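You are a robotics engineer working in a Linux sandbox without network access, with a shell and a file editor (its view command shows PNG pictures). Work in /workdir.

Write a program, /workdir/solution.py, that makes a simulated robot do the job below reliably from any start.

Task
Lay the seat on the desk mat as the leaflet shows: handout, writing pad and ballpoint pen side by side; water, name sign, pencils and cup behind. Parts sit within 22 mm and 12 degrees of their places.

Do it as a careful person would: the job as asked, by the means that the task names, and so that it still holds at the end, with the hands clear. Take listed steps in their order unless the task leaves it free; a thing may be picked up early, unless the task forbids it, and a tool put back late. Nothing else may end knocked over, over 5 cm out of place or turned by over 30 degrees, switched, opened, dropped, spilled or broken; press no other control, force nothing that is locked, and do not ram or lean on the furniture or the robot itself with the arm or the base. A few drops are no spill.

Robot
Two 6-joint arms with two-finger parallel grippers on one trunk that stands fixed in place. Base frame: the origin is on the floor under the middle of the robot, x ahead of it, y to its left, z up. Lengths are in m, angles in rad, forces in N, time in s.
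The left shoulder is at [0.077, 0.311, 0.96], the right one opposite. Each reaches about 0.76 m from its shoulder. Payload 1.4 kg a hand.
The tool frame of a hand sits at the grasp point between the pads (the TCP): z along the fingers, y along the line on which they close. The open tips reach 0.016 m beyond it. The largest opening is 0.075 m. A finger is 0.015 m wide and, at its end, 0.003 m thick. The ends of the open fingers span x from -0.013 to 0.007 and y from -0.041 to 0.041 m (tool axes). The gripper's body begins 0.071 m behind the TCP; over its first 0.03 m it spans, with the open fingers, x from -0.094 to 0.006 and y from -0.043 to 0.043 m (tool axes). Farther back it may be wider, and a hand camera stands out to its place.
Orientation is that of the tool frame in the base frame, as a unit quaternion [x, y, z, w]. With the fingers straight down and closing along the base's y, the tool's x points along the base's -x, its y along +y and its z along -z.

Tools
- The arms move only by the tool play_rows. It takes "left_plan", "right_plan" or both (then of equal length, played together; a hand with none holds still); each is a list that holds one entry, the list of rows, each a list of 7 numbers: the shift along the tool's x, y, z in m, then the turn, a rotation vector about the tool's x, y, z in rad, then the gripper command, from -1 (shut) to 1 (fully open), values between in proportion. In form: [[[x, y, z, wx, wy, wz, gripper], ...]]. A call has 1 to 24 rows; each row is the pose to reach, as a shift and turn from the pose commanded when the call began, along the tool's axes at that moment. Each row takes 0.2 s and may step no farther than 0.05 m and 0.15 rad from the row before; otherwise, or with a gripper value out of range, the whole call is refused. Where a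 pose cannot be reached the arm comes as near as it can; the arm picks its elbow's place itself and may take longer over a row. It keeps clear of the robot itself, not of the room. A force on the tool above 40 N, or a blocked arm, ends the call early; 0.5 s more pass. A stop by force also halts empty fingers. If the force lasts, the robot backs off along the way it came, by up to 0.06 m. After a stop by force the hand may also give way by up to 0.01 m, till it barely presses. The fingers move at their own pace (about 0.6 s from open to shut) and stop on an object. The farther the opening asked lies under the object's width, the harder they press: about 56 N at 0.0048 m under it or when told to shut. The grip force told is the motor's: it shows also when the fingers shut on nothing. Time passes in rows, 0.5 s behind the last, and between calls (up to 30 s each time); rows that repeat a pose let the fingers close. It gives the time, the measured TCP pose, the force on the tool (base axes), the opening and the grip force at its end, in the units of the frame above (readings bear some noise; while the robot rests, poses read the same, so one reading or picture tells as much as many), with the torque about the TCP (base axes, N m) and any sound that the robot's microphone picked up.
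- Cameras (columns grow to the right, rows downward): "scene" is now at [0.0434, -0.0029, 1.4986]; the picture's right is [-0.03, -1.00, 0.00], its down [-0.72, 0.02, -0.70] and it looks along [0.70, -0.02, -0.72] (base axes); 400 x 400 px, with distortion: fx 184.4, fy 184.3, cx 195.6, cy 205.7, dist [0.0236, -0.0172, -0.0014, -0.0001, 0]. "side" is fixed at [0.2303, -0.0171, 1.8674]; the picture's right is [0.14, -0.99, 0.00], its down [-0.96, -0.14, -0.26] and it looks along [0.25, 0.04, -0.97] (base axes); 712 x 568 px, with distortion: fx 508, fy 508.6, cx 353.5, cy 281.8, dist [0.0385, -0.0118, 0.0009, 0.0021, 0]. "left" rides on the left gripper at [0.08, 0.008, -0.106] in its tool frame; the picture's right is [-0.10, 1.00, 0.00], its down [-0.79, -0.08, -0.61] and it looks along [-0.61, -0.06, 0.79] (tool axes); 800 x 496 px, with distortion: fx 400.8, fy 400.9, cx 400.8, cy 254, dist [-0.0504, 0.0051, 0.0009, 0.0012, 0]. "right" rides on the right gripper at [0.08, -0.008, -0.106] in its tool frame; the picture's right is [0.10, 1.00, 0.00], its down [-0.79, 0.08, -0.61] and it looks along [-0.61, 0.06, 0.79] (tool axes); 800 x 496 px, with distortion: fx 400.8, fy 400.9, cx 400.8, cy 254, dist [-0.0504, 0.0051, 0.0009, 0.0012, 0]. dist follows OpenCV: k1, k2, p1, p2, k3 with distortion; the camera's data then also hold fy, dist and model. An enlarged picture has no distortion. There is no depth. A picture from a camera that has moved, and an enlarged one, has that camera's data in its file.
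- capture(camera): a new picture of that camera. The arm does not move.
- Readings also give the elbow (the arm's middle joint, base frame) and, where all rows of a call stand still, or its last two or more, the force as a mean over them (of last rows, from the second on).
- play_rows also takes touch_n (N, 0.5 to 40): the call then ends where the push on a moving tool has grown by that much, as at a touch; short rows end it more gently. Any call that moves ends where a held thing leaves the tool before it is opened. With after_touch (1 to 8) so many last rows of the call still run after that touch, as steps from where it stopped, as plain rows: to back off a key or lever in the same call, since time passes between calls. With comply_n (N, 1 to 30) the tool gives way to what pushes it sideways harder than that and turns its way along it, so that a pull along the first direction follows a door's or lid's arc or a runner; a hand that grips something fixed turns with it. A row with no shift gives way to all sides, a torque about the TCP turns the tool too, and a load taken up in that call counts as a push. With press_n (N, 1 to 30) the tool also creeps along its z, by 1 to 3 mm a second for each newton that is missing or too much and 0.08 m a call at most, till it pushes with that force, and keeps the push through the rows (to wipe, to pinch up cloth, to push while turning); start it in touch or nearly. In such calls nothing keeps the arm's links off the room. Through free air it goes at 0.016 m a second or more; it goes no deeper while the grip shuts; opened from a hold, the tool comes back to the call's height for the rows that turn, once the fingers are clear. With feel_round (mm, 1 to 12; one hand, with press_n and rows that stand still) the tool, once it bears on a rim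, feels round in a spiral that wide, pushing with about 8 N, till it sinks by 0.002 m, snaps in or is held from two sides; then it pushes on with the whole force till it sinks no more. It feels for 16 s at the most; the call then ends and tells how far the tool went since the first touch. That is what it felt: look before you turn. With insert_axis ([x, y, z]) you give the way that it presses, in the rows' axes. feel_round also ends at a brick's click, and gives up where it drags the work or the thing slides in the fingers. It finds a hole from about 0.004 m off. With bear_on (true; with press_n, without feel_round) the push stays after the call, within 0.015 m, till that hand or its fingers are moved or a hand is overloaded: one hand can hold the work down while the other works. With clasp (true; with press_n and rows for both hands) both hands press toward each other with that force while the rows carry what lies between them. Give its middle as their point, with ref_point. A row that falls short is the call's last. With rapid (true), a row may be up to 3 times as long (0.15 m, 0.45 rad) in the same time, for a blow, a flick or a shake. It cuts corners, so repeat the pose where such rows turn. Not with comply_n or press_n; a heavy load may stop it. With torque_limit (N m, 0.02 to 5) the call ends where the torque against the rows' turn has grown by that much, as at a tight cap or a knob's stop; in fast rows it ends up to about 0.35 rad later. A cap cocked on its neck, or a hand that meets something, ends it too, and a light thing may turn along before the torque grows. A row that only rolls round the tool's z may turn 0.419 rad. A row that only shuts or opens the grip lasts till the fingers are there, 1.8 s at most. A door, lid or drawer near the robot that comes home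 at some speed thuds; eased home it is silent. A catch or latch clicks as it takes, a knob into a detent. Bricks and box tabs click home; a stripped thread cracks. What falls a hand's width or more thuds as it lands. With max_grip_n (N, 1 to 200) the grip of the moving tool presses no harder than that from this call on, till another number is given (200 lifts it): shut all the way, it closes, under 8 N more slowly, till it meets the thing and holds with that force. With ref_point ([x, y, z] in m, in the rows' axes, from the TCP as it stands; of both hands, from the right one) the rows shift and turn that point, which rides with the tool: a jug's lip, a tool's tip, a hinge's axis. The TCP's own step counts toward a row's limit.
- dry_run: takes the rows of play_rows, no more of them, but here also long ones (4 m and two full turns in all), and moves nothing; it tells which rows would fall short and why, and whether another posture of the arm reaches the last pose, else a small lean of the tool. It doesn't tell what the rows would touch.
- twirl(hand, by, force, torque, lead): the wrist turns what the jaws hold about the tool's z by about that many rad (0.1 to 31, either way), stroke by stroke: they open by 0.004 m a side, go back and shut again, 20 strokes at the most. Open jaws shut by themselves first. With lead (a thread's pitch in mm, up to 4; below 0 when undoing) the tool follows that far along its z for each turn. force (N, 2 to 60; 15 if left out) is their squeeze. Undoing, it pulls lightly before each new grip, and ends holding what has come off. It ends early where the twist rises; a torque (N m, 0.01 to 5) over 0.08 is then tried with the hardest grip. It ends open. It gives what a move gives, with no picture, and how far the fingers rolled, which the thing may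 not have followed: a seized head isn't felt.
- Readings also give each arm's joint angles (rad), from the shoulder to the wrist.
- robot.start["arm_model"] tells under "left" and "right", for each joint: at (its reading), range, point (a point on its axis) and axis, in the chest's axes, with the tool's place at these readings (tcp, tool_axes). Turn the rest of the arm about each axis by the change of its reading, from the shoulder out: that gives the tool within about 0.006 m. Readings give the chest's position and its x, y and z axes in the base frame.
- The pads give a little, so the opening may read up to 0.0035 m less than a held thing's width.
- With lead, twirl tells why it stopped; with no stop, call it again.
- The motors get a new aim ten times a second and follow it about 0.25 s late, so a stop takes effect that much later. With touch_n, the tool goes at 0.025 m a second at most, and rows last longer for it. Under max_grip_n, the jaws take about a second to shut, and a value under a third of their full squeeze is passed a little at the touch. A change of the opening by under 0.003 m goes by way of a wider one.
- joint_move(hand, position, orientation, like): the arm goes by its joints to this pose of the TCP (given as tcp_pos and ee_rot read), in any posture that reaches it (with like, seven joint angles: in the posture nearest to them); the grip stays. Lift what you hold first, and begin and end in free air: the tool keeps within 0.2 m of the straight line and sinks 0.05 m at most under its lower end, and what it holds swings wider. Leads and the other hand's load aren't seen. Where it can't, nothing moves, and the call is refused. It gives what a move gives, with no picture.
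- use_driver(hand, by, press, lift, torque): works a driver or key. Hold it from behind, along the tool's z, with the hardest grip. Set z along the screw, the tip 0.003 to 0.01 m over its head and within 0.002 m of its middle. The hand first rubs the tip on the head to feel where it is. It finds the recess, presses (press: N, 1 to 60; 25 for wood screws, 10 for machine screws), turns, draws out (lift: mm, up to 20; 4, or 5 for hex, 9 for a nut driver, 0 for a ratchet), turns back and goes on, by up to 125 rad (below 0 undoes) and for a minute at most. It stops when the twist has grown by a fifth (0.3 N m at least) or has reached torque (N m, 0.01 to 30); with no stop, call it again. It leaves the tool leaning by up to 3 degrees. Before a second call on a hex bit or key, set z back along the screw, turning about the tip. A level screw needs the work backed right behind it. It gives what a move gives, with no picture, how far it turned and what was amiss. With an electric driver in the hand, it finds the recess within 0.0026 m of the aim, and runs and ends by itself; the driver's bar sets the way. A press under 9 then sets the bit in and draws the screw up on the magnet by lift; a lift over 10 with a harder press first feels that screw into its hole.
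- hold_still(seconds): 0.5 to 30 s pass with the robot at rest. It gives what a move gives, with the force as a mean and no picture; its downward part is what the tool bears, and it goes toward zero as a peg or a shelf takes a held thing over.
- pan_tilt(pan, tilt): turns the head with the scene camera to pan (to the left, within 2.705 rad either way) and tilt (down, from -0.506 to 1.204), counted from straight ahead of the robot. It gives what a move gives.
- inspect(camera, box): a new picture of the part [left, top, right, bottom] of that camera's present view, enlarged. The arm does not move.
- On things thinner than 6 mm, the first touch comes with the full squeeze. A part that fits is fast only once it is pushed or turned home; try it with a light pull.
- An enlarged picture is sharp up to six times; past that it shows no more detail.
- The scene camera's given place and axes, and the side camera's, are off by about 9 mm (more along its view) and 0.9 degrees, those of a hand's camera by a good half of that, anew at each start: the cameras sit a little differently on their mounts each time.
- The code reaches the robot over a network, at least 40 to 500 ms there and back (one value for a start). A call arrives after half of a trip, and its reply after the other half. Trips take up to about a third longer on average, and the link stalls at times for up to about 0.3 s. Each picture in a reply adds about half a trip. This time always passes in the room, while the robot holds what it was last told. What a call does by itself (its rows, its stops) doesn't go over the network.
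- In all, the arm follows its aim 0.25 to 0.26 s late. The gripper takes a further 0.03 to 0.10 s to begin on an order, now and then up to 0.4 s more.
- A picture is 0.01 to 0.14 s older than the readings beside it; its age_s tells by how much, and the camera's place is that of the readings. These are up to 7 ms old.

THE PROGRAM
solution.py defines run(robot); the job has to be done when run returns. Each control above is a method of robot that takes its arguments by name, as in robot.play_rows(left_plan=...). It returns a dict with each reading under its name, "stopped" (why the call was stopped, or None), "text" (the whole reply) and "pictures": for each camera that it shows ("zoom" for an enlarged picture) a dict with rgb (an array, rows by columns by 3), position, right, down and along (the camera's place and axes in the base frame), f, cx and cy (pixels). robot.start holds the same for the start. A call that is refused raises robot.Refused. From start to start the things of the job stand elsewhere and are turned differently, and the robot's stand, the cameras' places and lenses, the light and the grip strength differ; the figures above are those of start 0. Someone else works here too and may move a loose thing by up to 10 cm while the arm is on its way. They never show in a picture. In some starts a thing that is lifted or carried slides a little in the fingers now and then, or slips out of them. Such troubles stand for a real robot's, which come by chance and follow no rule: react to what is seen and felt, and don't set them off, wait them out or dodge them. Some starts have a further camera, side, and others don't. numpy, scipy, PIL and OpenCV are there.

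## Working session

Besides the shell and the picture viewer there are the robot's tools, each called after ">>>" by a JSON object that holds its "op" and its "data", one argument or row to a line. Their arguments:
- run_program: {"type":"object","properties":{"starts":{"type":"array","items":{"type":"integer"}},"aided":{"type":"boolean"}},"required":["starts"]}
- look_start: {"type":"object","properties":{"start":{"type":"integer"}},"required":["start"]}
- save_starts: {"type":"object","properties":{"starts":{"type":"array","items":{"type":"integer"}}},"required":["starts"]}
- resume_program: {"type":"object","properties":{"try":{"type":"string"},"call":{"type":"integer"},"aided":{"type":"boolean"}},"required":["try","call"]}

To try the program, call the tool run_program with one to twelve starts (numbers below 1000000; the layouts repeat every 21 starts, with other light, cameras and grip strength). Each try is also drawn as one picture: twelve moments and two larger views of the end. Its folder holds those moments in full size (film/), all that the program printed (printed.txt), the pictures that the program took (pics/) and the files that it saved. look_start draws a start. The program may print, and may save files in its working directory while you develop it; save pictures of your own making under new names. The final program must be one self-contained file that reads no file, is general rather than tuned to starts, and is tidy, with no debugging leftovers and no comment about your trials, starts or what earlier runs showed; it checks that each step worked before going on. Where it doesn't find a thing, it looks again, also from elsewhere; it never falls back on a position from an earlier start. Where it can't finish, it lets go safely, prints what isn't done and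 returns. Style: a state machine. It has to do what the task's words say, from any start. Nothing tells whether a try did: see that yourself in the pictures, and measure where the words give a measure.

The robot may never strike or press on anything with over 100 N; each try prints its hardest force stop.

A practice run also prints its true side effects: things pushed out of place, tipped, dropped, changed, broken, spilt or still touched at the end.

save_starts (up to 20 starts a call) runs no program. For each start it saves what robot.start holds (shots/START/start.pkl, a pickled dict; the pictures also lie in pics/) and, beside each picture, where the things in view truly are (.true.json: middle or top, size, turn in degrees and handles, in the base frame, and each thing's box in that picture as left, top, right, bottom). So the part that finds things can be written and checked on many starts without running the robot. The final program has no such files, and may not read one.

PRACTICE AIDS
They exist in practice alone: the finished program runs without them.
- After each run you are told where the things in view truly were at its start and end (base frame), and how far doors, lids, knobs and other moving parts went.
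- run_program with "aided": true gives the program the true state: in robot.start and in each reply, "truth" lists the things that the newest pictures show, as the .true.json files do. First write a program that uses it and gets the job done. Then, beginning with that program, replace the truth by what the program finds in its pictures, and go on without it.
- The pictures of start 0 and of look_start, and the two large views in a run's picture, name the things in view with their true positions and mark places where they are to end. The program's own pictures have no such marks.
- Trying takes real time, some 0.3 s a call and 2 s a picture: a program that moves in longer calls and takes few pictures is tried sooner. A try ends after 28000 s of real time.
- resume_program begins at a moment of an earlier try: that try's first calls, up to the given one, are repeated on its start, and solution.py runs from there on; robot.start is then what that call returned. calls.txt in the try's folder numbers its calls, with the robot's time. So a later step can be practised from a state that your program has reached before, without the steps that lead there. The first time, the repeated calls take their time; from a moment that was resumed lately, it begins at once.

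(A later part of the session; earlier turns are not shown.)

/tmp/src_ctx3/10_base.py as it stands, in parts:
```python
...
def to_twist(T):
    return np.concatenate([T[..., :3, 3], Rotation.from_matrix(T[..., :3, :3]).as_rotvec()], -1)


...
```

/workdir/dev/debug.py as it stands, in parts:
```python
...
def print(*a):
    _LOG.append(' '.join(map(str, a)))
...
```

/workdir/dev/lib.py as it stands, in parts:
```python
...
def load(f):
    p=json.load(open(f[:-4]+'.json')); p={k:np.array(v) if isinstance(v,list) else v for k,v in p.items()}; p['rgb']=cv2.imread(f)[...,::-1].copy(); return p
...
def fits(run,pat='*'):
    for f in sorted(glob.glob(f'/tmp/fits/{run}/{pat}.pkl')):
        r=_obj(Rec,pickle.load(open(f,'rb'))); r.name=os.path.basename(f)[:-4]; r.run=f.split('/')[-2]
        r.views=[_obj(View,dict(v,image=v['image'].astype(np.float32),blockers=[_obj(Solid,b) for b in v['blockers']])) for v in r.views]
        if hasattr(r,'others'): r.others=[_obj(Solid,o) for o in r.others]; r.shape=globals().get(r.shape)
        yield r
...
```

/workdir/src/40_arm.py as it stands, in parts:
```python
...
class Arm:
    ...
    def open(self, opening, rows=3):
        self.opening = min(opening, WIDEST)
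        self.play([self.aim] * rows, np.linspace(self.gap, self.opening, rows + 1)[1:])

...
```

>>> {"op": "run_program", "data": {
  "starts": [42,44,45,51,52,56]
}}

```text
start 42: the program ran to its end; ended at 1112 s after 872 calls; force stops 0; side effects: seat pencil on the floor; picture: runs/014_start42/film.png
truly, at the start (base frame, m): handout booklet middle [0.514, -0.186, 0.832], turned 94.0 degrees; blank writing pad middle [0.512, -0.231, 0.832], turned 97.0 degrees; ballpoint pen middle [0.642, 0.435, 0.77], turned 93.0 degrees; sign foot middle [0.564, 0.235, 0.764], turned 90.0 degrees; name plate middle [0.511, -0.276, 0.798], turned -2.0 degrees; sealed water bottle middle [0.511, -0.446, 0.817], turned 98.0 degrees; pencil block middle [0.5, -0.063, 0.77], turned -33.0 degrees; pencil middle [0.416, -0.333, 0.831], turned -92.0 degrees; pencil middle [0.452, -0.334, 0.831], turned -92.0 degrees; cup holder middle [0.477, 0.127, 0.771], turned 113.0 degrees; guest cup middle [0.389, 0.383, 0.792], turned -102.0 degrees; desk mat middle [0.555, 0.075, 0.751], turned -90.0 degrees; paper sorter middle [0.511, -0.266, 0.771], turned -92.0 degrees; serving board middle [0.565, 0.389, 0.758], turned -87.0 degrees
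truly, at the end (base frame, m): handout booklet middle [0.517, 0.193, 0.755], turned -89.0 degrees; blank writing pad middle [0.518, 0.019, 0.756], turned -90.0 degrees; ballpoint pen middle [0.519, -0.095, 0.76], turned 90.0 degrees; sign foot middle [0.68, 0.135, 0.764], turned 90.0 degrees; name plate middle [0.68, 0.134, 0.801], turned 90.0 degrees; sealed water bottle middle [0.665, 0.253, 0.82], turned 158.0 degrees; pencil block middle [0.669, 0.013, 0.77], turned -97.0 degrees; pencil middle [0.67, 0.003, 0.832], turned 25.0 degrees; pencil middle [0.163, -0.322, 0.004], turned 84.0 degrees; cup holder middle [0.501, 0.375, 0.773], turned -117.0 degrees; guest cup middle [0.389, 0.383, 0.792], turned -102.0 degrees
truly, parts that move: head chair seat turns from 0 (shut) to 90 (open) degrees: 0 at the start, 0 to 0 on the way, 0 at the end
9 setbacks; Not done: second pencil, cup holder, cup.

start 44: the program ran to its end; ended at 701 s after 565 calls; force stops 0; side effects: none; picture: runs/014_start44/film.png
truly, at the start (base frame, m): handout booklet middle [0.501, -0.286, 0.832], turned 90.0 degrees; blank writing pad middle [0.496, -0.331, 0.832], turned 93.0 degrees; ballpoint pen middle [0.636, 0.334, 0.77], turned 96.0 degrees; sign foot middle [0.52, 0.037, 0.764], turned 95.0 degrees; name plate middle [0.492, -0.376, 0.798], turned -6.0 degrees; sealed water bottle middle [0.703, -0.262, 0.818], turned -118.0 degrees; pencil block middle [0.384, -0.164, 0.769], turned 107.0 degrees; pencil middle [0.394, -0.425, 0.831], turned -96.0 degrees; pencil middle [0.429, -0.429, 0.831], turned -96.0 degrees; cup holder middle [0.618, 0.014, 0.771], turned 114.0 degrees; guest cup middle [0.416, 0.293, 0.793], turned 130.0 degrees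; paper sorter middle [0.493, -0.366, 0.771], turned -96.0 degrees; serving board middle [0.561, 0.285, 0.758], turned -84.0 degrees
truly, at the end (base frame, m): handout booklet middle [0.515, 0.098, 0.755], turned -89.0 degrees; blank writing pad middle [0.517, -0.082, 0.756], turned -90.0 degrees; ballpoint pen middle [0.518, -0.196, 0.76], turned 90.0 degrees; sign foot middle [0.66, 0.028, 0.764], turned 80.0 degrees; name plate middle [0.475, 0.016, 0.76], turned 69.0 degrees; sealed water bottle middle [0.703, -0.262, 0.818], turned -118.0 degrees; pencil block middle [0.384, -0.164, 0.769], turned 107.0 degrees; pencil middle [0.394, -0.425, 0.831], turned -96.0 degrees; pencil middle [0.429, -0.429, 0.831], turned -96.0 degrees; cup holder middle [0.58, -0.596, 0.768], turned -27.0 degrees; guest cup middle [0.416, 0.293, 0.793], turned 130.0 degrees
truly, parts that move: head chair seat turns from 0 (shut) to 90 (open) degrees: 0 at the start, 0 to 0 on the way, 0 at the end
6 setbacks; Not done: name plate, bottle, pencil block, first pencil, second pencil, cup holder, cup.

start 45: the program ran to its end; ended at 686 s after 551 calls; force stops 0; side effects: none; picture: runs/014_start45/film.png
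truly, at the start (base frame, m): handout booklet middle [0.462, -0.238, 0.832], turned 98.0 degrees; blank writing pad middle [0.463, -0.283, 0.832], turned 100.0 degrees; ballpoint pen middle [0.582, 0.38, 0.77], turned 86.0 degrees; sign foot middle [0.486, 0.034, 0.764], turned -77.0 degrees; name plate middle [0.464, -0.328, 0.798], turned 1.0 degrees; sealed water bottle middle [0.663, -0.143, 0.82], turned -173.0 degrees; pencil block middle [0.346, -0.146, 0.77], turned -157.0 degrees; pencil middle [0.373, -0.39, 0.831], turned -89.0 degrees; pencil middle [0.409, -0.389, 0.831], turned -89.0 degrees; cup holder middle [0.671, 0.054, 0.771], turned -127.0 degrees; guest cup middle [0.389, 0.38, 0.793], turned -166.0 degrees; desk mat middle [0.505, 0.025, 0.751], turned -90.0 degrees; paper sorter middle [0.464, -0.318, 0.771], turned -89.0 degrees; serving board middle [0.5, 0.345, 0.758], turned -94.0 degrees
truly, at the end (base frame, m): handout booklet middle [0.468, 0.139, 0.755], turned -90.0 degrees; blank writing pad middle [0.468, -0.029, 0.756], turned -90.0 degrees; ballpoint pen middle [0.467, -0.134, 0.758], turned -89.0 degrees; sign foot middle [0.617, 0.08, 0.764], turned -96.0 degrees; name plate middle [0.427, 0.02, 0.799], turned 70.0 degrees; sealed water bottle middle [0.663, -0.143, 0.82], turned -173.0 degrees; pencil block middle [0.346, -0.146, 0.77], turned -157.0 degrees; pencil middle [0.373, -0.391, 0.831], turned -89.0 degrees; pencil middle [0.409, -0.39, 0.831], turned -89.0 degrees; cup holder middle [0.5, 0.104, 0.775], turned -136.0 degrees; guest cup middle [0.448, -0.029, 0.797], turned 134.0 degrees
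truly, parts that move: head chair seat turns from 0 (shut) to 90 (open) degrees: 0 at the start, 0 to 0 on the way, 0 at the end
5 setbacks; Not done: name plate, bottle, pencil block, first pencil, second pencil, cup holder, cup.

start 51: the program ran to its end; ended at 1311 s after 987 calls; force stops 1, the hardest at 40 N; side effects: none; picture: runs/014_start51/film.png
truly, at the start (base frame, m): handout booklet middle [0.494, -0.332, 0.832], turned 91.0 degrees; blank writing pad middle [0.489, -0.376, 0.832], turned 93.0 degrees; ballpoint pen middle [0.654, 0.281, 0.77], turned 88.0 degrees; sign foot middle [0.726, 0.173, 0.766], turned 61.0 degrees; name plate middle [0.485, -0.421, 0.798], turned -6.0 degrees; sealed water bottle middle [0.619, -0.245, 0.82], turned -107.0 degrees; pencil block middle [0.449, -0.244, 0.77], turned 18.0 degrees; pencil middle [0.387, -0.472, 0.831], turned -96.0 degrees; pencil middle [0.423, -0.475, 0.831], turned -96.0 degrees; cup holder middle [0.541, 0.044, 0.771], turned -45.0 degrees; guest cup middle [0.449, 0.247, 0.793], turned -92.0 degrees; paper sorter middle [0.486, -0.411, 0.771], turned -96.0 degrees; serving board middle [0.574, 0.243, 0.758], turned -92.0 degrees
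truly, at the end (base frame, m): handout booklet middle [0.516, 0.038, 0.755], turned -90.0 degrees; blank writing pad middle [0.516, -0.131, 0.756], turned -91.0 degrees; ballpoint pen middle [0.511, -0.247, 0.76], turned 90.0 degrees; sign foot middle [0.677, -0.023, 0.764], turned 90.0 degrees; name plate middle [0.674, -0.013, 0.801], turned 90.0 degrees; sealed water bottle middle [0.668, 0.095, 0.82], turned -62.0 degrees; pencil block middle [0.668, -0.147, 0.77], turned -90.0 degrees; pencil middle [0.672, -0.156, 0.832], turned 30.0 degrees; pencil middle [0.668, -0.132, 0.832], turned 7.0 degrees; cup holder middle [0.662, -0.241, 0.771], turned -90.0 degrees; guest cup middle [0.674, -0.229, 0.811], turned -131.0 degrees; paper sorter middle [0.496, -0.414, 0.771], turned -94.0 degrees
truly, parts that move: head chair seat turns from 0 (shut) to 90 (open) degrees: 0 at the start, 0 to 0 on the way, 0 at the end
15 setbacks; Not done: cup.

start 52: the program ran to its end; ended at 1044 s after 687 calls; force stops 0; side effects: seat cup is still touched; picture: runs/014_start52/film.png
truly, at the start (base frame, m): handout booklet middle [0.483, -0.181, 0.832], turned 96.0 degrees; blank writing pad middle [0.482, -0.226, 0.832], turned 98.0 degrees; ballpoint pen middle [0.623, 0.439, 0.77], turned 91.0 degrees; sign foot middle [0.721, 0.152, 0.764], turned 94.0 degrees; name plate middle [0.482, -0.271, 0.798], turned -1.0 degrees; sealed water bottle middle [0.742, -0.042, 0.818], turned 55.0 degrees; pencil block middle [0.433, -0.462, 0.767], turned 66.0 degrees; pencil middle [0.389, -0.33, 0.831], turned -91.0 degrees; pencil middle [0.425, -0.33, 0.831], turned -91.0 degrees; cup holder middle [0.404, 0.273, 0.771], turned 83.0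 degrees; guest cup middle [0.419, 0.393, 0.793], turned -89.0 degrees; serving board middle [0.544, 0.396, 0.758], turned -89.0 degrees; paper sorter middle [0.482, -0.261, 0.771], turned -91.0 degrees
truly, at the end (base frame, m): handout booklet middle [0.536, 0.137, 0.755], turned -97.0 degrees; blank writing pad middle [0.482, -0.226, 0.832], turned 102.0 degrees; ballpoint pen middle [0.511, -0.086, 0.758], turned -89.0 degrees; sign foot middle [0.756, 0.071, 0.763], turned 157.0 degrees; name plate middle [0.482, -0.271, 0.798], turned -1.0 degrees; sealed water bottle middle [0.676, 0.253, 0.82], turned 99.0 degrees; pencil block middle [0.673, 0.007, 0.77], turned 90.0 degrees; pencil middle [0.669, -0.007, 0.832], turned -120.0 degrees; pencil middle [0.673, 0.026, 0.832], turned -133.0 degrees; cup holder middle [0.669, -0.087, 0.771], turned -89.0 degrees; guest cup middle [0.15, 0.527, 0.984], turned -65.0 degrees
truly, parts that move: head chair seat turns from 0 (shut) to 90 (open) degrees: 0 at the start, 0 to 0 on the way, 0 at the end
2 setbacks; Not done: handout, pad, sign foot, name plate, cup.

start 56: the program ran to its end; ended at 812 s after 524 calls; force stops 0; side effects: none; picture: runs/014_start56/film.png
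truly, at the start (base frame, m): handout booklet middle [0.453, -0.241, 0.832], turned 98.0 degrees; blank writing pad middle [0.455, -0.286, 0.832], turned 101.0 degrees; ballpoint pen middle [0.584, 0.371, 0.77], turned 90.0 degrees; sign foot middle [0.636, 0.284, 0.766], turned 76.0 degrees; name plate middle [0.457, -0.331, 0.798], turned 2.0 degrees; sealed water bottle middle [0.501, -0.148, 0.82], turned -142.0 degrees; pencil block middle [0.634, -0.199, 0.769], turned -76.0 degrees; pencil middle [0.367, -0.394, 0.831], turned -88.0 degrees; pencil middle [0.403, -0.393, 0.831], turned -88.0 degrees; cup holder middle [0.427, 0.222, 0.771], turned 172.0 degrees; guest cup middle [0.414, 0.318, 0.793], turned -84.0 degrees; serving board middle [0.505, 0.33, 0.758], turned -90.0 degrees; paper sorter middle [0.456, -0.321, 0.771], turned -88.0 degrees
truly, at the end (base frame, m): handout booklet middle [0.466, 0.144, 0.755], turned -89.0 degrees; blank writing pad middle [0.465, -0.031, 0.756], turned -91.0 degrees; ballpoint pen middle [0.465, -0.15, 0.76], turned 90.0 degrees; sign foot middle [0.615, 0.083, 0.764], turned -96.0 degrees; name plate middle [0.423, 0.036, 0.799], turned 70.0 degrees; sealed water bottle middle [0.367, -0.477, 0.817], turned 173.0 degrees; pencil block middle [0.634, -0.199, 0.769], turned -76.0 degrees; pencil middle [0.367, -0.395, 0.831], turned -88.0 degrees; pencil middle [0.403, -0.394, 0.831], turned -88.0 degrees; cup holder middle [0.448, -0.543, 0.768], turned -164.0 degrees; guest cup middle [0.473, 0.0, 0.797], turned -114.0 degrees
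truly, parts that move: head chair seat turns from 0 (shut) to 90 (open) degrees: 0 at the start, 0 to 0 on the way, 0 at the end
5 setbacks; Not done: name plate, bottle, pencil block, first pencil, second pencil, cup holder, cup.
```

```bash
cd /workdir && for s in 44 45 56; do echo == $s; grep -v "lag\|sight_f" runs/014_start$s/log.txt | awk '/pick name plate/{f=1} f' | head -14; done; for s in 42 44 45 51 52 56; do echo == $s; grep -B1 "recover" runs/014_start$s/log.txt | grep -v "recover\|--" | cut -c1-110 | uniq -c; done
```

```text
== 44
#324 t425 pick name plate right h-6t50>h70t50 AIR [ -63. -351.    8.]>[-123.   67.  150.]
   #327 sight PLATE 0.76/0.37/0.49 [-3.1 -0.5 -0.  -0.  -0.1 -0.1]
#332 t443 carry gap 2.1
   #334 <genexpr> PLATE 0.53/0.82/0.82 [-0.6 -0.1 -3.5  0.2  2.1  0. ]
   #334 <genexpr> PLATE 0.96/0.87/0.83 [-0.4 -0.1 -4.5  0.6  0.2 -0.1]
#334 t447 hand_over 
HAND_OVER: the other hand cannot take the name plate
#334 t447 recover 
#350 t451 redirect 
#350 t451 carry gap 2.1
#351 t463 insert 
   #355 sight SORTER 0.61/0.36/0.28 [ 1.3  2.   0.  -0.1  0.1 -0.1]
   #355 sight SORTER 0.92/0.79/0.56 [ 0.1  0.3  0.  -0.1  0.1  0. ]
   #355 <genexpr> PLATE 0.37/0.83/0.74 [-0.9  2.4  1.4  0.3 -0.8  1.2]
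== 45
#298 t380 pick name plate right h1t50>h70t50 AIR [ -41. -354.    8.]>[-76.   1. 150.]
   #301 sight PLATE 0.97/0.89/0.48 [-1.  -5.9 -0.3 -0.2  0.2 -0.1]
#306 t398 carry gap 2.1
   #308 <genexpr> PLATE 1.00/0.87/0.80 [-4.4 -0.4 -4.7  0.6  4.5 -0. ]
   #308 <genexpr> PLATE 0.86/0.88/0.81 [-4.2 -0.  -6.   0.3  4.2 -0.2]
#308 t402 hand_over 
HAND_OVER: the other hand cannot take the name plate
#308 t402 recover 
#324 t406 redirect 
#324 t406 carry gap 2.1
#325 t420 insert 
   #329 sight SORTER 0.59/0.58/0.28 [ 7.8  7.2 -0.  -0.1  0.   0.1]
   #329 sight SORTER 0.92/0.86/0.56 [ 0.3 -0.   0.4 -0.2  0.1  0. ]
   #329 <genexpr> PLATE 0.50/0.85/0.78 [-1.2  2.3  1.7 -0.7 -0.6  0.4]
== 56
#301 t474 pick name plate right h2t50>h70t50 AIR [ -49. -356.    8.]>[-82.  14. 150.]
   #304 sight PLATE 0.88/0.86/0.48 [-4.7 -9.6 -0.4 -0.1 -0.2  0.2]
#309 t496 carry gap 2.3
   #311 <genexpr> PLATE 0.46/0.74/0.83 [ 0.5 -0.2 -3.8  0.3 -0.1  0.1]
   #311 <genexpr> PLATE 1.00/0.87/0.80 [-5.9 -0.1 -9.1  0.3  0.   0.1]
#311 t500 hand_over 
HAND_OVER: the other hand cannot take the name plate
#311 t500 recover 
#325 t505 redirect 
#325 t505 carry gap 2.3
#326 t521 insert 
   #330 sight SORTER 0.77/0.49/0.36 [-1.3  8.1 -0.4 -0.1 -0.   0.1]
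   #330 sight SORTER 0.92/0.91/0.62 [ 0.1  0.4  0.1 -0.2  0.1 -0. ]
   #330 <genexpr> PLATE 0.72/0.85/0.76 [-0.3  3.5  1.3 -0.7 -1.1 -0.3]
== 42
      1 INSERT: the second pencil does not go into the pencil block
      2 INSERT: the second pencil is not to be seen over the pencil block
      6 INSERT: the second pencil is not to be seen over the paper sorter
== 44
      1 PICK: the right arm was stopped: stopped in row 8 (right hand): the held thing left the tool; the commanded po
      5 HAND_OVER: the other hand cannot take the name plate
== 45
      5 HAND_OVER: the other hand cannot take the name plate
== 51
      3 PICK: the fingers missed the first pencil
      1 PICK: the right arm was stopped: stopped in row 3 (right hand): the force on the tool passed its limit at 40 N
      1 PICK: the first pencil is no longer where it was
      1 PICK: the fingers missed the first pencil
      3 INSERT: the cup is not to be seen over the cup holder
      1 INSERT: the cup holder is no longer where it was
      5 INSERT: the cup is not to be seen over the cup holder
== 52
      1 CARRY: the right arm was stopped: stopped in row 17 (right hand): the held thing left the tool; the commanded 
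      1 CARRY: the cup has left the fingers
== 56
      5 HAND_OVER: the other hand cannot take the name plate
```

```bash
cd /workdir && export OMP_NUM_THREADS=1; rm -rf /tmp/fits/009*; df -h /tmp | tail -1; (python dev/rp.py 014_start44 014_start42 014_start52 > /tmp/r1.txt 2>&1 & python dev/rp.py 014_start51 014_start45 014_start56 > /tmp/r2.txt 2>&1; wait); cat /tmp/r1.txt /tmp/r2.txt; grep -v "sight_f" runs/014_start52/log.txt | cut -c1-150
```

```text
/dev/vda        252G  3.5G   78G   5% /
014_start44 566 of 566 same
014_start42 873 of 873 same
014_start52 688 of 688 same
014_start51 988 of 988 same
014_start45 552 of 552 same
014_start56 525 of 525 same
#1 t0 set_up 
#24 t10 calibrate 
   agree 9 of 9 [ 0.3  2.4 14.1  2.3  9.2 99.7]
#54 t78 calibrate 
   agree 8 of 8 [10.  -0.4  2.7 31.5 39.4 57.1]
#97 t130 pick cup holder right h84t50>h-90t50 ASIDE [-153.  185.    3.]>[  10. -570.    0.]
   #101 sight HOLDER 0.91/0.80/1.00 [ 2.9  1.6 -1.7 -0.  -0.   0.1]
   lag pick [-0.2  1.4  2.3]
#106 t156 carry gap 65.5
   #110 <genexpr> HOLDER 0.96/0.85/0.91 [-0.3 -0.2 -0.9  0.   1.7 -0. ]
   #110 <genexpr> HOLDER 0.96/0.85/0.91 [-0.4 -0.2 -0.8  0.   1.6 -0. ]
#110 t167 set_down 
#127 t177 choose  off [1. 1. 0.] False
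#127 t177 pick handout right h-1t10>h-0t65 PLACE [ -73. -258.   82.]>[-40. 119.  34.]
   #130 sight HANDOUT 0.80/0.92/0.48 [-3.5 12.   0.   0.  -0.1  0.1]
   lag pick [-1.   1.   0.3]
#135 t198 carry gap 3.7
CARRY: the right arm was stopped: stopped in row 17 (right hand): the held thing left the tool; the commanded pose is now the measured one
#136 t202 recover 
#155 t215 choose  off [ 47. -45.  -0.] False
#215 t215 pick pen left h2t40>h-0t40 PLACE [ -2. 361.  20.]>[-111. -175.    9.]
   #218 sight PEN 0.97/0.83/0.95 [ 0.7  1.2 -0.3  0.2 -0.7  0.1]
   lag pick [-0.6  1.   0.2]
#223 t266 carry gap 9.7
   #226 <genexpr> PEN 0.91/0.68/0.66 [-2.   0.1  1.7  0.  -2.   0.1]
   #226 <genexpr> PEN 0.91/0.67/0.66 [-2.6  0.   2.9  0.  -2.5  0. ]
#226 t273 set_down 
#243 t285 choose  off [-3. 12.  0.] False
#243 t285 push sign foot left h-35t54 [182. 149.  27.]>[118. 112.  27.] from [164.8  77.1   3.2   7.    5.2  95.4]
   #246 sight FOOT 0.90/0.82/1.00 [ 0.5  0.7  1.2 -0.6 -0.3 -0.2]
   lag push [-0.4  0.5  1.1]
#263 t316 push sign foot left h-29t52 [133. 117.  27.]>[93. 78. 27.] from [142.3  44.5   4.6   1.3   0.3 116.4]
   #266 sight FOOT 0.88/0.64/0.98 [ 1.3 -0.6  1.3 -0.4 -0.3 -0. ]
   lag push [-0.2  0.1  1.9]
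#282 t343 push sign foot left h-10t40 [109.  83.  29.]>[83. 33. 29.] from [139.2  16.9   4.7   1.1   0.4 134.5]
   #285 sight FOOT 0.91/0.71/0.99 [ 1.4 -0.8  2.6 -0.2 -0.1 -0. ]
   lag push [-0.3 -0.1  0.5]
#301 t374 push sign foot left h14t44 [86. 41. 24.]>[ 83. -15.  24.] from [141.9  -5.8   4.2   0.2  -0.9 159. ]
   #304 sight FOOT 0.95/0.75/0.98 [ 1.2  1.   1.9 -0.2  0.2 -0.3]
   lag push [-0.1 -0.2  1.4]
#320 t406 push sign foot left h-25t48 [ 90. -57.  24.]>[98. -1. 24.] from [154.2 -21.7   3.   -0.1   0.    9.6]
   #323 sight FOOT 0.96/0.80/1.00 [ 1.   1.1  0.7 -0.1  0.1  0.4]
   lag push [-0.4 -0.2  1.1]
#339 t440 push sign foot left h7t48 [117.  40.  24.]>[106. -15.  24.] from [166.3 -13.9   3.    3.7   0.5 151.9]
   #342 sight FOOT 0.88/0.73/1.00 [ 1.   1.2  1.3 -0.2  0.2 -0. ]
   lag push [-0.1 -0.4  0.7]
#358 t472 push sign foot left h-20t49 [119. -60.  24.]>[121.  -4.  24.] from [179.3 -19.3   2.5   0.3   1.8  14.6]
   #361 sight FOOT 0.97/0.81/1.00 [ 0.2  3.3  1.8  0.  -0.1  0.2]
   lag push [ 0.9 -0.5  2.3]
#377 t500 push sign foot left h3t48 [137.  39.  24.]>[130.  -4.  24.] from [190.2 -10.2   2.2  -0.3   1.7 -21.9]
   #380 sight FOOT 0.95/0.85/1.00 [ 0.7  1.8  0.9 -0.2 -0.1 -0.1]
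   lag push [-0.3 -1.   0.5]
#396 t532 push sign foot left h-31t48 [123. -47.  24.]>[137.   1.  24.] from [191.9 -23.5   2.    0.    1.7  -0.8]
   #399 sight FOOT 0.91/0.85/1.00 [ 1.5  1.7  1.2 -0.1  0.2  0.2]
   lag push [-0.4 -0.6  0.8]
#415 t559 pick bottle left h-30t87>h15t90 PLACE [ 186. -117.    0.]>[120. 177.   3.]
   #419 sight BOTTLE 0.70/0.88/0.26 [ 0.2  4.1 -0.2 -0.   0.  -0.1]
   lag pick [0.9 0.7 1.2]
#424 t583 carry gap 29.8
   #427 <genexpr> BOTTLE 0.89/0.57/0.56 [ 2.2 -0.4  0.6  0.1  5.1 -0.7]
   #427 <genexpr> BOTTLE 0.80/0.54/0.57 [ 3.3 -0.1 -0.7  0.   6.  -0.2]
#427 t589 set_down 
#444 t601 choose  off [2. 2. 0.] False
#444 t601 pick pencil block right h-25t55>h-0t55 PLACE [-122. -537.   -0.]>[120. -70.   3.]
   #447 sight BLOCK 0.98/0.89/1.00 [-4.6  4.   2.  -0.1  0.2 -0.6]
   lag pick [-1.1  1.  -0.5]
#452 t620 carry gap 55.6
   #456 <genexpr> BLOCK 0.75/0.82/0.97 [ 1.2 -0.  -1.5  0.1  0.1 -0.1]
   #456 <genexpr> BLOCK 1.00/0.93/1.00 [ 5.1 -0.1  0.7  0.1 -1.7 -0.2]
#456 t629 set_down 
#474 t643 choose  off [-3.  2. -0.] False
#474 t643 pick first pencil right h44t55>h16t55 PLACE [-166. -406.    8.]>[118. -82.   9.]
   #477 sight PENCIL 0.86/0.93/0.76 [-0.3  0.6  0.3 -0.   0.  -0.7]
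   lag pick [-0.5  0.9  0.6]
#482 t664 carry gap 6.3
#483 t670 insert 
   #494 sight BLOCK 0.99/0.81/0.07 [-2.4  1.2  0.  -0.  -0.   0. ]
   #494 sight BLOCK 0.86/0.90/0.98 [-0.1 -0.4  0.4 -0.1  0.   0. ]
   #494 sight BLOCK 0.93/0.87/0.99 [ 0.7  2.7  1.3 -0.2  0.1 -0.1]
   #494 sight BLOCK 0.98/0.85/0.98 [-1.5  0.5  1.  -0.1  0.1  0. ]
   #494 <genexpr> PENCIL 0.47/0.73/0.55 [ 1.5 -0.5 -0.4  0.5  0.4 -0.5]
   #494 <genexpr> PENCIL 0.93/0.87/0.46 [-1.8  1.4 -4.7  0.1  1.9  0.1]
   #503 sight BLOCK 1.00/0.84/0.22 [-2.4  0.6 -0.1 -0.1 -0.1  0.1]
   #503 sight BLOCK 1.00/0.90/0.95 [-0.1 -0.7  0.3  0.  -0.   0. ]
   #503 sight BLOCK 0.86/0.86/0.96 [-1.4  0.6  1.1 -0.2  0.   0.1]
   #503 sight BLOCK 0.99/0.87/0.97 [ 1.5  0.6  1.  -0.1  0.   0.1]
   #503 <genexpr> PENCIL 0.90/0.85/0.45 [ 0.  -0.1  0.5  0.  -0.9  0.2]
   #503 <genexpr> PENCIL 0.98/0.80/0.49 [ 2.8  0.4  2.6  0.2 -0.7 -0.1]
   lag enter [-0.1  0.3  1. ]
   lag enter [0.  0.9 2.6]
#523 t719 choose  off [ 1.  0. -0.] True
#523 t719 pick second pencil right h44t70>h1t70 PLACE [-130. -406.    8.]>[117. -54.   9.]
   #526 sight PENCIL 0.91/0.91/0.75 [ 0.4  0.3  0.3 -0.   0.3 -0.9]
   lag pick [0.5 0.1 1.2]
#531 t741 carry gap 6.4
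#533 t750 insert 
   #544 sight BLOCK 0.00/0.00/0.00 [ 0. -0. -0.  0. -0. -0.]
   #544 sight BLOCK 0.00/0.00/0.00 [-0.  0.  0. -0. -0. -0.]
   #544 sight BLOCK 0.76/0.88/0.92 [ 0.4  1.4  0.7 -0.1 -0.3  0.1]
   #544 sight BLOCK 0.81/0.87/0.94 [-1.3  0.9  0.8 -0.1 -0.1  0.3]
   #544 <genexpr> PENCIL 0.98/0.84/0.59 [-0.4 -0.  -1.9  0.1  1.2 -0.3]
   #544 <genexpr> PENCIL 0.95/0.82/0.53 [-5.3 -0.  -3.5  0.1  1.2 -0.2]
   lag enter [-0.1  0.7  1.3]
   lag enter [-0.  -0.3 -0.4]
#564 t787 choose  off [ 2.  1. -0.] True
#564 t787 pick cup holder right h29t42>h30t40 PLACE [  12. -569.    0.]>[ 112. -150.    3.]
   #567 sight HOLDER 0.68/0.69/1.00 [-4.1  1.3 -1.   0.1  0.1 -0.1]
   lag pick [-0.2  1.3  0.6]
#572 t805 carry gap 67.0
   #576 <genexpr> HOLDER 0.87/0.75/1.00 [ 1.   0.2 -3.6 -0.3  2.9  0.3]
   #576 <genexpr> HOLDER 0.89/0.75/1.00 [ 0.9  0.2 -3.6 -0.3  3.1  0.3]
#576 t814 set_down 
#593 t826 choose  off [ 2.  2. -0.] False
#593 t826 pick cup left h60t70>h-14t70 PLACE [-136.  318.    5.]>[ 114. -148.    6.]
   #596 sight CUP 0.67/0.79/0.82 [ 5.   3.3 -0.1 -0.1 -0.1  0.3]
   lag pick [0.4 0.6 0.7]
#601 t846 carry gap 61.9
CARRY: the cup has left the fingers
#602 t852 recover 
#621 t865 choose unseen:cup off [-250.  465.   -1.] False
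#621 t865 search cup
#653 t948 choose unseen:cup off [-250.  465.   -1.] False
#653 t948 search cup
#688 t1044 choose unseen:cup off [-250.  465.   -1.] False
Not done: handout, pad, sign foot, name plate, cup.
```

```bash
cd /workdir && cat > dev/g1.py <<'E'
import pickle,sys,numpy as np
np.set_printoptions(suppress=True,precision=1)
run,a,b,h=sys.argv[1],int(sys.argv[2]),int(sys.argv[3]),sys.argv[4]
L=pickle.load(open(f'runs/{run}/record.pkl','rb'))
for i in range(a,b):
    n,k,r=L[i]
    if isinstance(r,dict) and f'{h}_finger_gap' in r and (n!='play_rows' or f'{h}_plan' in k) and k.get('hand',h)==h:
        print(i,n[:4],r['time'],np.array(r[f'{h}_tcp_pos'])*1e3,'gap',round(r[f'{h}_finger_gap']*1e3,1),r[f'{h}_grasp_force'],r[f'{h}_contact_force'],(r['stopped'] or '')[-60:], r.get('sound',''))
E
python dev/g1.py 014_start52 597 625 left; grep -v "sight_f" runs/014_start51/log.txt | awk '/pick first pencil/{f=1} f' | cut -c1-130 | head -40
```

```text
597 play 841.9 [411.3 385.3 829.9] gap 74.9 0.1 [-3.2, 1.2, 2.2]  
598 play 843.6 [411.8 385.2 829.8] gap 62.1 2.9 [-0.7, -1.0, 1.5]  
599 play 844.7 [411.8 385.2 829.8] gap 61.9 2.0 [-1.2, -0.1, 1.5]  
600 play 846.5 [411.4 386.  859.7] gap 61.9 2.4 [1.0, 0.2, -2.2]  
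601 play 852.1 [662.3 -71.8 885.9] gap 57.6 4.7 [-8.1, 5.1, 2.3]  
602 hold 853.3 [662.2 -71.7 885.6] gap 57.6 4.5 [-2.1, 1.4, 1.3]  
603 hold 854.4 [662.2 -71.7 885.6] gap 57.6 4.6 [-2.7, 1.3, 0.8]  
604 play 856.5 [662.6 -71.1 933.8] gap 57.6 4.8 [-3.1, 1.8, -1.5]  
605 join 857.4 [661.6 -71.3 934.9] gap 57.6 4.6 [8.2, -5.9, -0.1]  
607 play 861.7 [ 607.5  415.8 1019.8] gap 57.6 4.6 [8.9, 1.0, 2.3]  
608 play 865.2 [ 145.9  556.2 1021.2] gap 57.6 4.9 [2.2, 3.5, 2.5]  
621 play 876.3 [ 409.2  371.1 1051.7] gap 57.6 4.8 [-2.6, -0.8, -1.9]  
622 hold 877.5 [ 409.1  371.2 1051.7] gap 57.6 4.7 [-2.2, -1.0, -1.1]  
624 play 882.4 [ 145.9  554.8 1019.5] gap 57.6 5.0 [1.4, 2.3, 1.9]  
#452 t637 pick first pencil right h-50t30>h135t55 PLACE [ -39. -512.    4.]>[114. -86.   9.]
   #455 sight PENCIL 0.66/0.90/0.73 [-5.4  6.7  0.   0.  -0.5  0.2]
   lag pick [10.6 -3.1 17.2]
PICK: the fingers missed the first pencil
#459 t651 recover 
#475 t660 choose  off [-203. -366.  -72.] False
#475 t660 pick first pencil right h-50t25>h135t60 PLACE [ -43. -508.    4.]>[114. -86.   9.]
   #478 sight PENCIL 0.56/0.80/0.63 [-1.4 -2.6 -0.1 -0.   0.1 -0.1]
   lag pick [-1.5  2.   4.8]
PICK: the fingers missed the first pencil
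#484 t677 recover 
#500 t686 choose  off [-193. -365.  -72.] False
#500 t686 pick first pencil right h-45t32>h135t55 PLACE [ -29. -503.    4.]>[114. -86.   9.]
   #503 sight PENCIL 0.45/0.84/0.68 [-11.6  -3.    0.    0.   -0.    0. ]
   lag pick [-0.2  0.9  6.3]
PICK: the fingers missed the first pencil
#507 t701 recover 
#523 t710 choose  off [-199. -360.  -72.] False
#523 t710 pick first pencil right h-45t41>h135t45 PLACE [ -35. -499.    4.]>[114. -86.   9.]
   #527 sight PENCIL 0.38/0.86/0.64 [-9.6  6.1 -0.   0.  -0.1  0. ]
PICK: the right arm was stopped: stopped in row 3 (right hand): the force on the tool passed its limit at 40 N (the readings are f
#528 t720 recover 
#544 t729 choose  off [-202. -363.  -71.] False
#544 t729 pick first pencil right h-50t24>h135t60 PLACE [ -41. -504.    4.]>[114. -86.   9.]
   #547 sight PENCIL 0.30/0.57/0.74 [12.  11.6  0.1  0.   0.  -0. ]
PICK: the first pencil is no longer where it was
#547 t738 recover 
#563 t747 choose  off [-193. -366.  -71.] False
#563 t747 pick first pencil right h-48t19>h135t65 PLACE [ -30. -507.    4.]>[114. -58.   9.]
   #566 sight PENCIL 0.72/0.87/0.65 [-2.8  1.2 -0.1 -0.   0.2 -0.1]
   lag pick [0.6 1.8 0.4]
PICK: the fingers missed the first pencil
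#572 t764 recover 
#588 t773 choose  off [-235. -345.   -1.] True
#588 t773 pick first pencil right h-94t57>h15t55 PLACE [-120. -406.    8.]>[114. -58.   9.]
   #591 sight PENCIL 0.64/0.83/0.70 [-1.3 -7.7  0.2  0.   0.  -0.1]
   lag pick [-0.1 -0.1 -0.1]
#596 t792 carry gap 6.5
#597 t798 insert 
   #608 sight BLOCK 0.00/0.00/0.00 [ 0. -0.  0.  0.  0.  0.]
```

```bash
cd /workdir && cat dev/s1.py dev/raw.py; cat > dev/g2.py <<'E'
from lib import *
for r in fits(sys.argv[1],'*survey'):
    print(r.name,*[f"{n[:8]} {None if r.things[n][0] is None else (to_twist(r.things[n][0])*[1e3,1e3,1e3,57,57,57]).round(0).astype(int)} {r.things[n][1]}" for n in sys.argv[2:]])
E
python dev/g2.py 014_start51 "paper sorter" "first pencil" "second pencil" | head -20
```

```text
from lib import *
ims=[]; size=int(os.environ.get('S',300))
for a in sys.argv[1:]:
  run,pat=a.split('/')
  for r in fits('*'+run,pat+'*'):
    for v in r.views: ims.append(label(show(v,[(r.shape,r.pose,r.others)],size),r.run[9:]+' '+r.name))
sheet(ims,n=min(len(ims),1500//size))
"""raw pictures by call number: raw.py run n1 n2 ..."""
import sys,glob,os,cv2,numpy as np
d='/workdir/runs/'+sys.argv[1]
fs=[f for f in sorted(glob.glob(d+'/pics/*.png'),key=lambda f:int(os.path.basename(f).split('_')[0])) if not os.path.basename(f).startswith('000')]
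calls=[int(l.split()[0]) for l in open(d+'/calls.txt') if l.split()[-1] in('capture','inspect')]
W=int(os.environ.get('W',500)); H=W*5//8; ims=[]
for n in map(int,sys.argv[2:]):
    k=max(i for i,c in enumerate(calls) if c<=n); im=cv2.imread(fs[k]); s=min(W/im.shape[1],H/im.shape[0]); im=cv2.resize(im,None,fx=s,fy=s,interpolation=cv2.INTER_AREA)[:H,:W]
    o=np.zeros((H,W,3),'u1'); o[:im.shape[0],:im.shape[1]]=((im/255)**.75*255).astype('u1'); cv2.putText(o,f'{calls[k]} {os.path.basename(fs[k])}',(3,14),0,.5,(255,0,255),1); ims.append(o)
n=min(1500//W,len(ims)); ims+=[ims[0]*0]*(-len(ims)%n); cv2.imwrite('/workdir/pics/a.png',np.vstack([np.hstack(ims[i:i+n]) for i in range(0,len(ims),n)]))
0020_001_survey paper so None None first pe None None second p None None
0092_004_survey paper so [ -70 -337    0    0    0   -6] None first pe [-132 -401    8    1    0   -6] 3 second p [-159 -410   14   44   86  -38] None
0119_008_survey paper so [ -70 -337    0    0    0   -6] None first pe [ -40 -512    4  -93   42   99] None second p [-159 -410   14   43   86  -39] None
0146_012_survey paper so [ -70 -337    0    0    0   -6] None first pe [-132 -401    8    1    0   -6] 3 second p [-159 -410   14   44   86  -39] None
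0173_016_survey paper so [ -70 -337    0    0    0   -6] None first pe [-132 -401    8    1    0   -6] 3 second p [-159 -410   14   44   86  -39] None
0199_020_survey paper so [ -70 -337    0    0    0   -6] None first pe [-119 -417   15   42   87  -37] None second p [-159 -410   14   44   86  -38] None
0225_024_survey paper so [ -70 -337    0    0    0   -6] None first pe [-132 -401    8    0    0   -6] 3 second p [-159 -410   14   44   86  -38] None
0251_028_survey paper so [ -70 -337    0    0    0   -6] None first pe [-132 -401    8    0    0   -6] 3 second p [-168 -398    8    0    0   -6] 2
0269_030_survey paper so [ -70 -337    0    0    0   -6] None first pe [-132 -401    8    0    0   -6] 3 second p [-159 -410   14   43   86  -39] None
0296_034_survey paper so [ -70 -337    0    0    0   -6] None first pe [-132 -401    8    0    0   -6] 3 second p [-159 -410   14   44   86  -38] None
0324_038_survey paper so [ -70 -337    0    0    0   -6] None first pe [-132 -401    8    0    0   -6] 3 second p [-159 -410   14   44   86  -38] None
0350_042_survey paper so [ -70 -337    0    0    0   -6] None first pe [-132 -401    8    1    0   -6] 3 second p [-168 -398    8    0    0   -6] 2
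0381_048_survey paper so [ -70 -337    0    0    0   -6] None first pe [-132 -401    8    0    0   -6] 3 second p [-168 -398    8    0    0   -6] 2
0398_050_survey paper so [ -70 -337    0    0    0   -6] None first pe [ -40 -512    4  -92   43  101] None second p [-168 -397    8    1    0   -6] 2
0426_054_survey paper so [ -70 -337    0    0    0   -6] None first pe [ -42 -509    4  -92   43  100] None second p [-168 -397    8    1    0   -6] 2
0452_058_survey paper so [ -70 -337    0    0    0   -6] None first pe [ -40 -511    4  -92   43  100] None second p [-168 -397    8    0    0   -6] 2
0475_060_survey paper so [ -70 -337    0    0    0   -6] None first pe [ -39 -512    4  -92   44  101] None second p [-168 -397    8    1    0   -6] 2
0500_062_survey paper so [ -70 -337    0    0    0   -6] None first pe [ -43 -508    4  -92   43  100] None second p [-168 -397    8    1    0   -6] 2
0523_064_survey paper so [ -67 -335    0    0    0   -5] None first pe [ -29 -503    4  -95   38  102] None second p [-165 -396    8    1    0   -5] 2
0544_066_survey paper so [ -67 -335    0    0    0   -5] None first pe [ -35 -499    4  -95   37  100] None second p [-165 -396    8    1    0   -5] 2
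```

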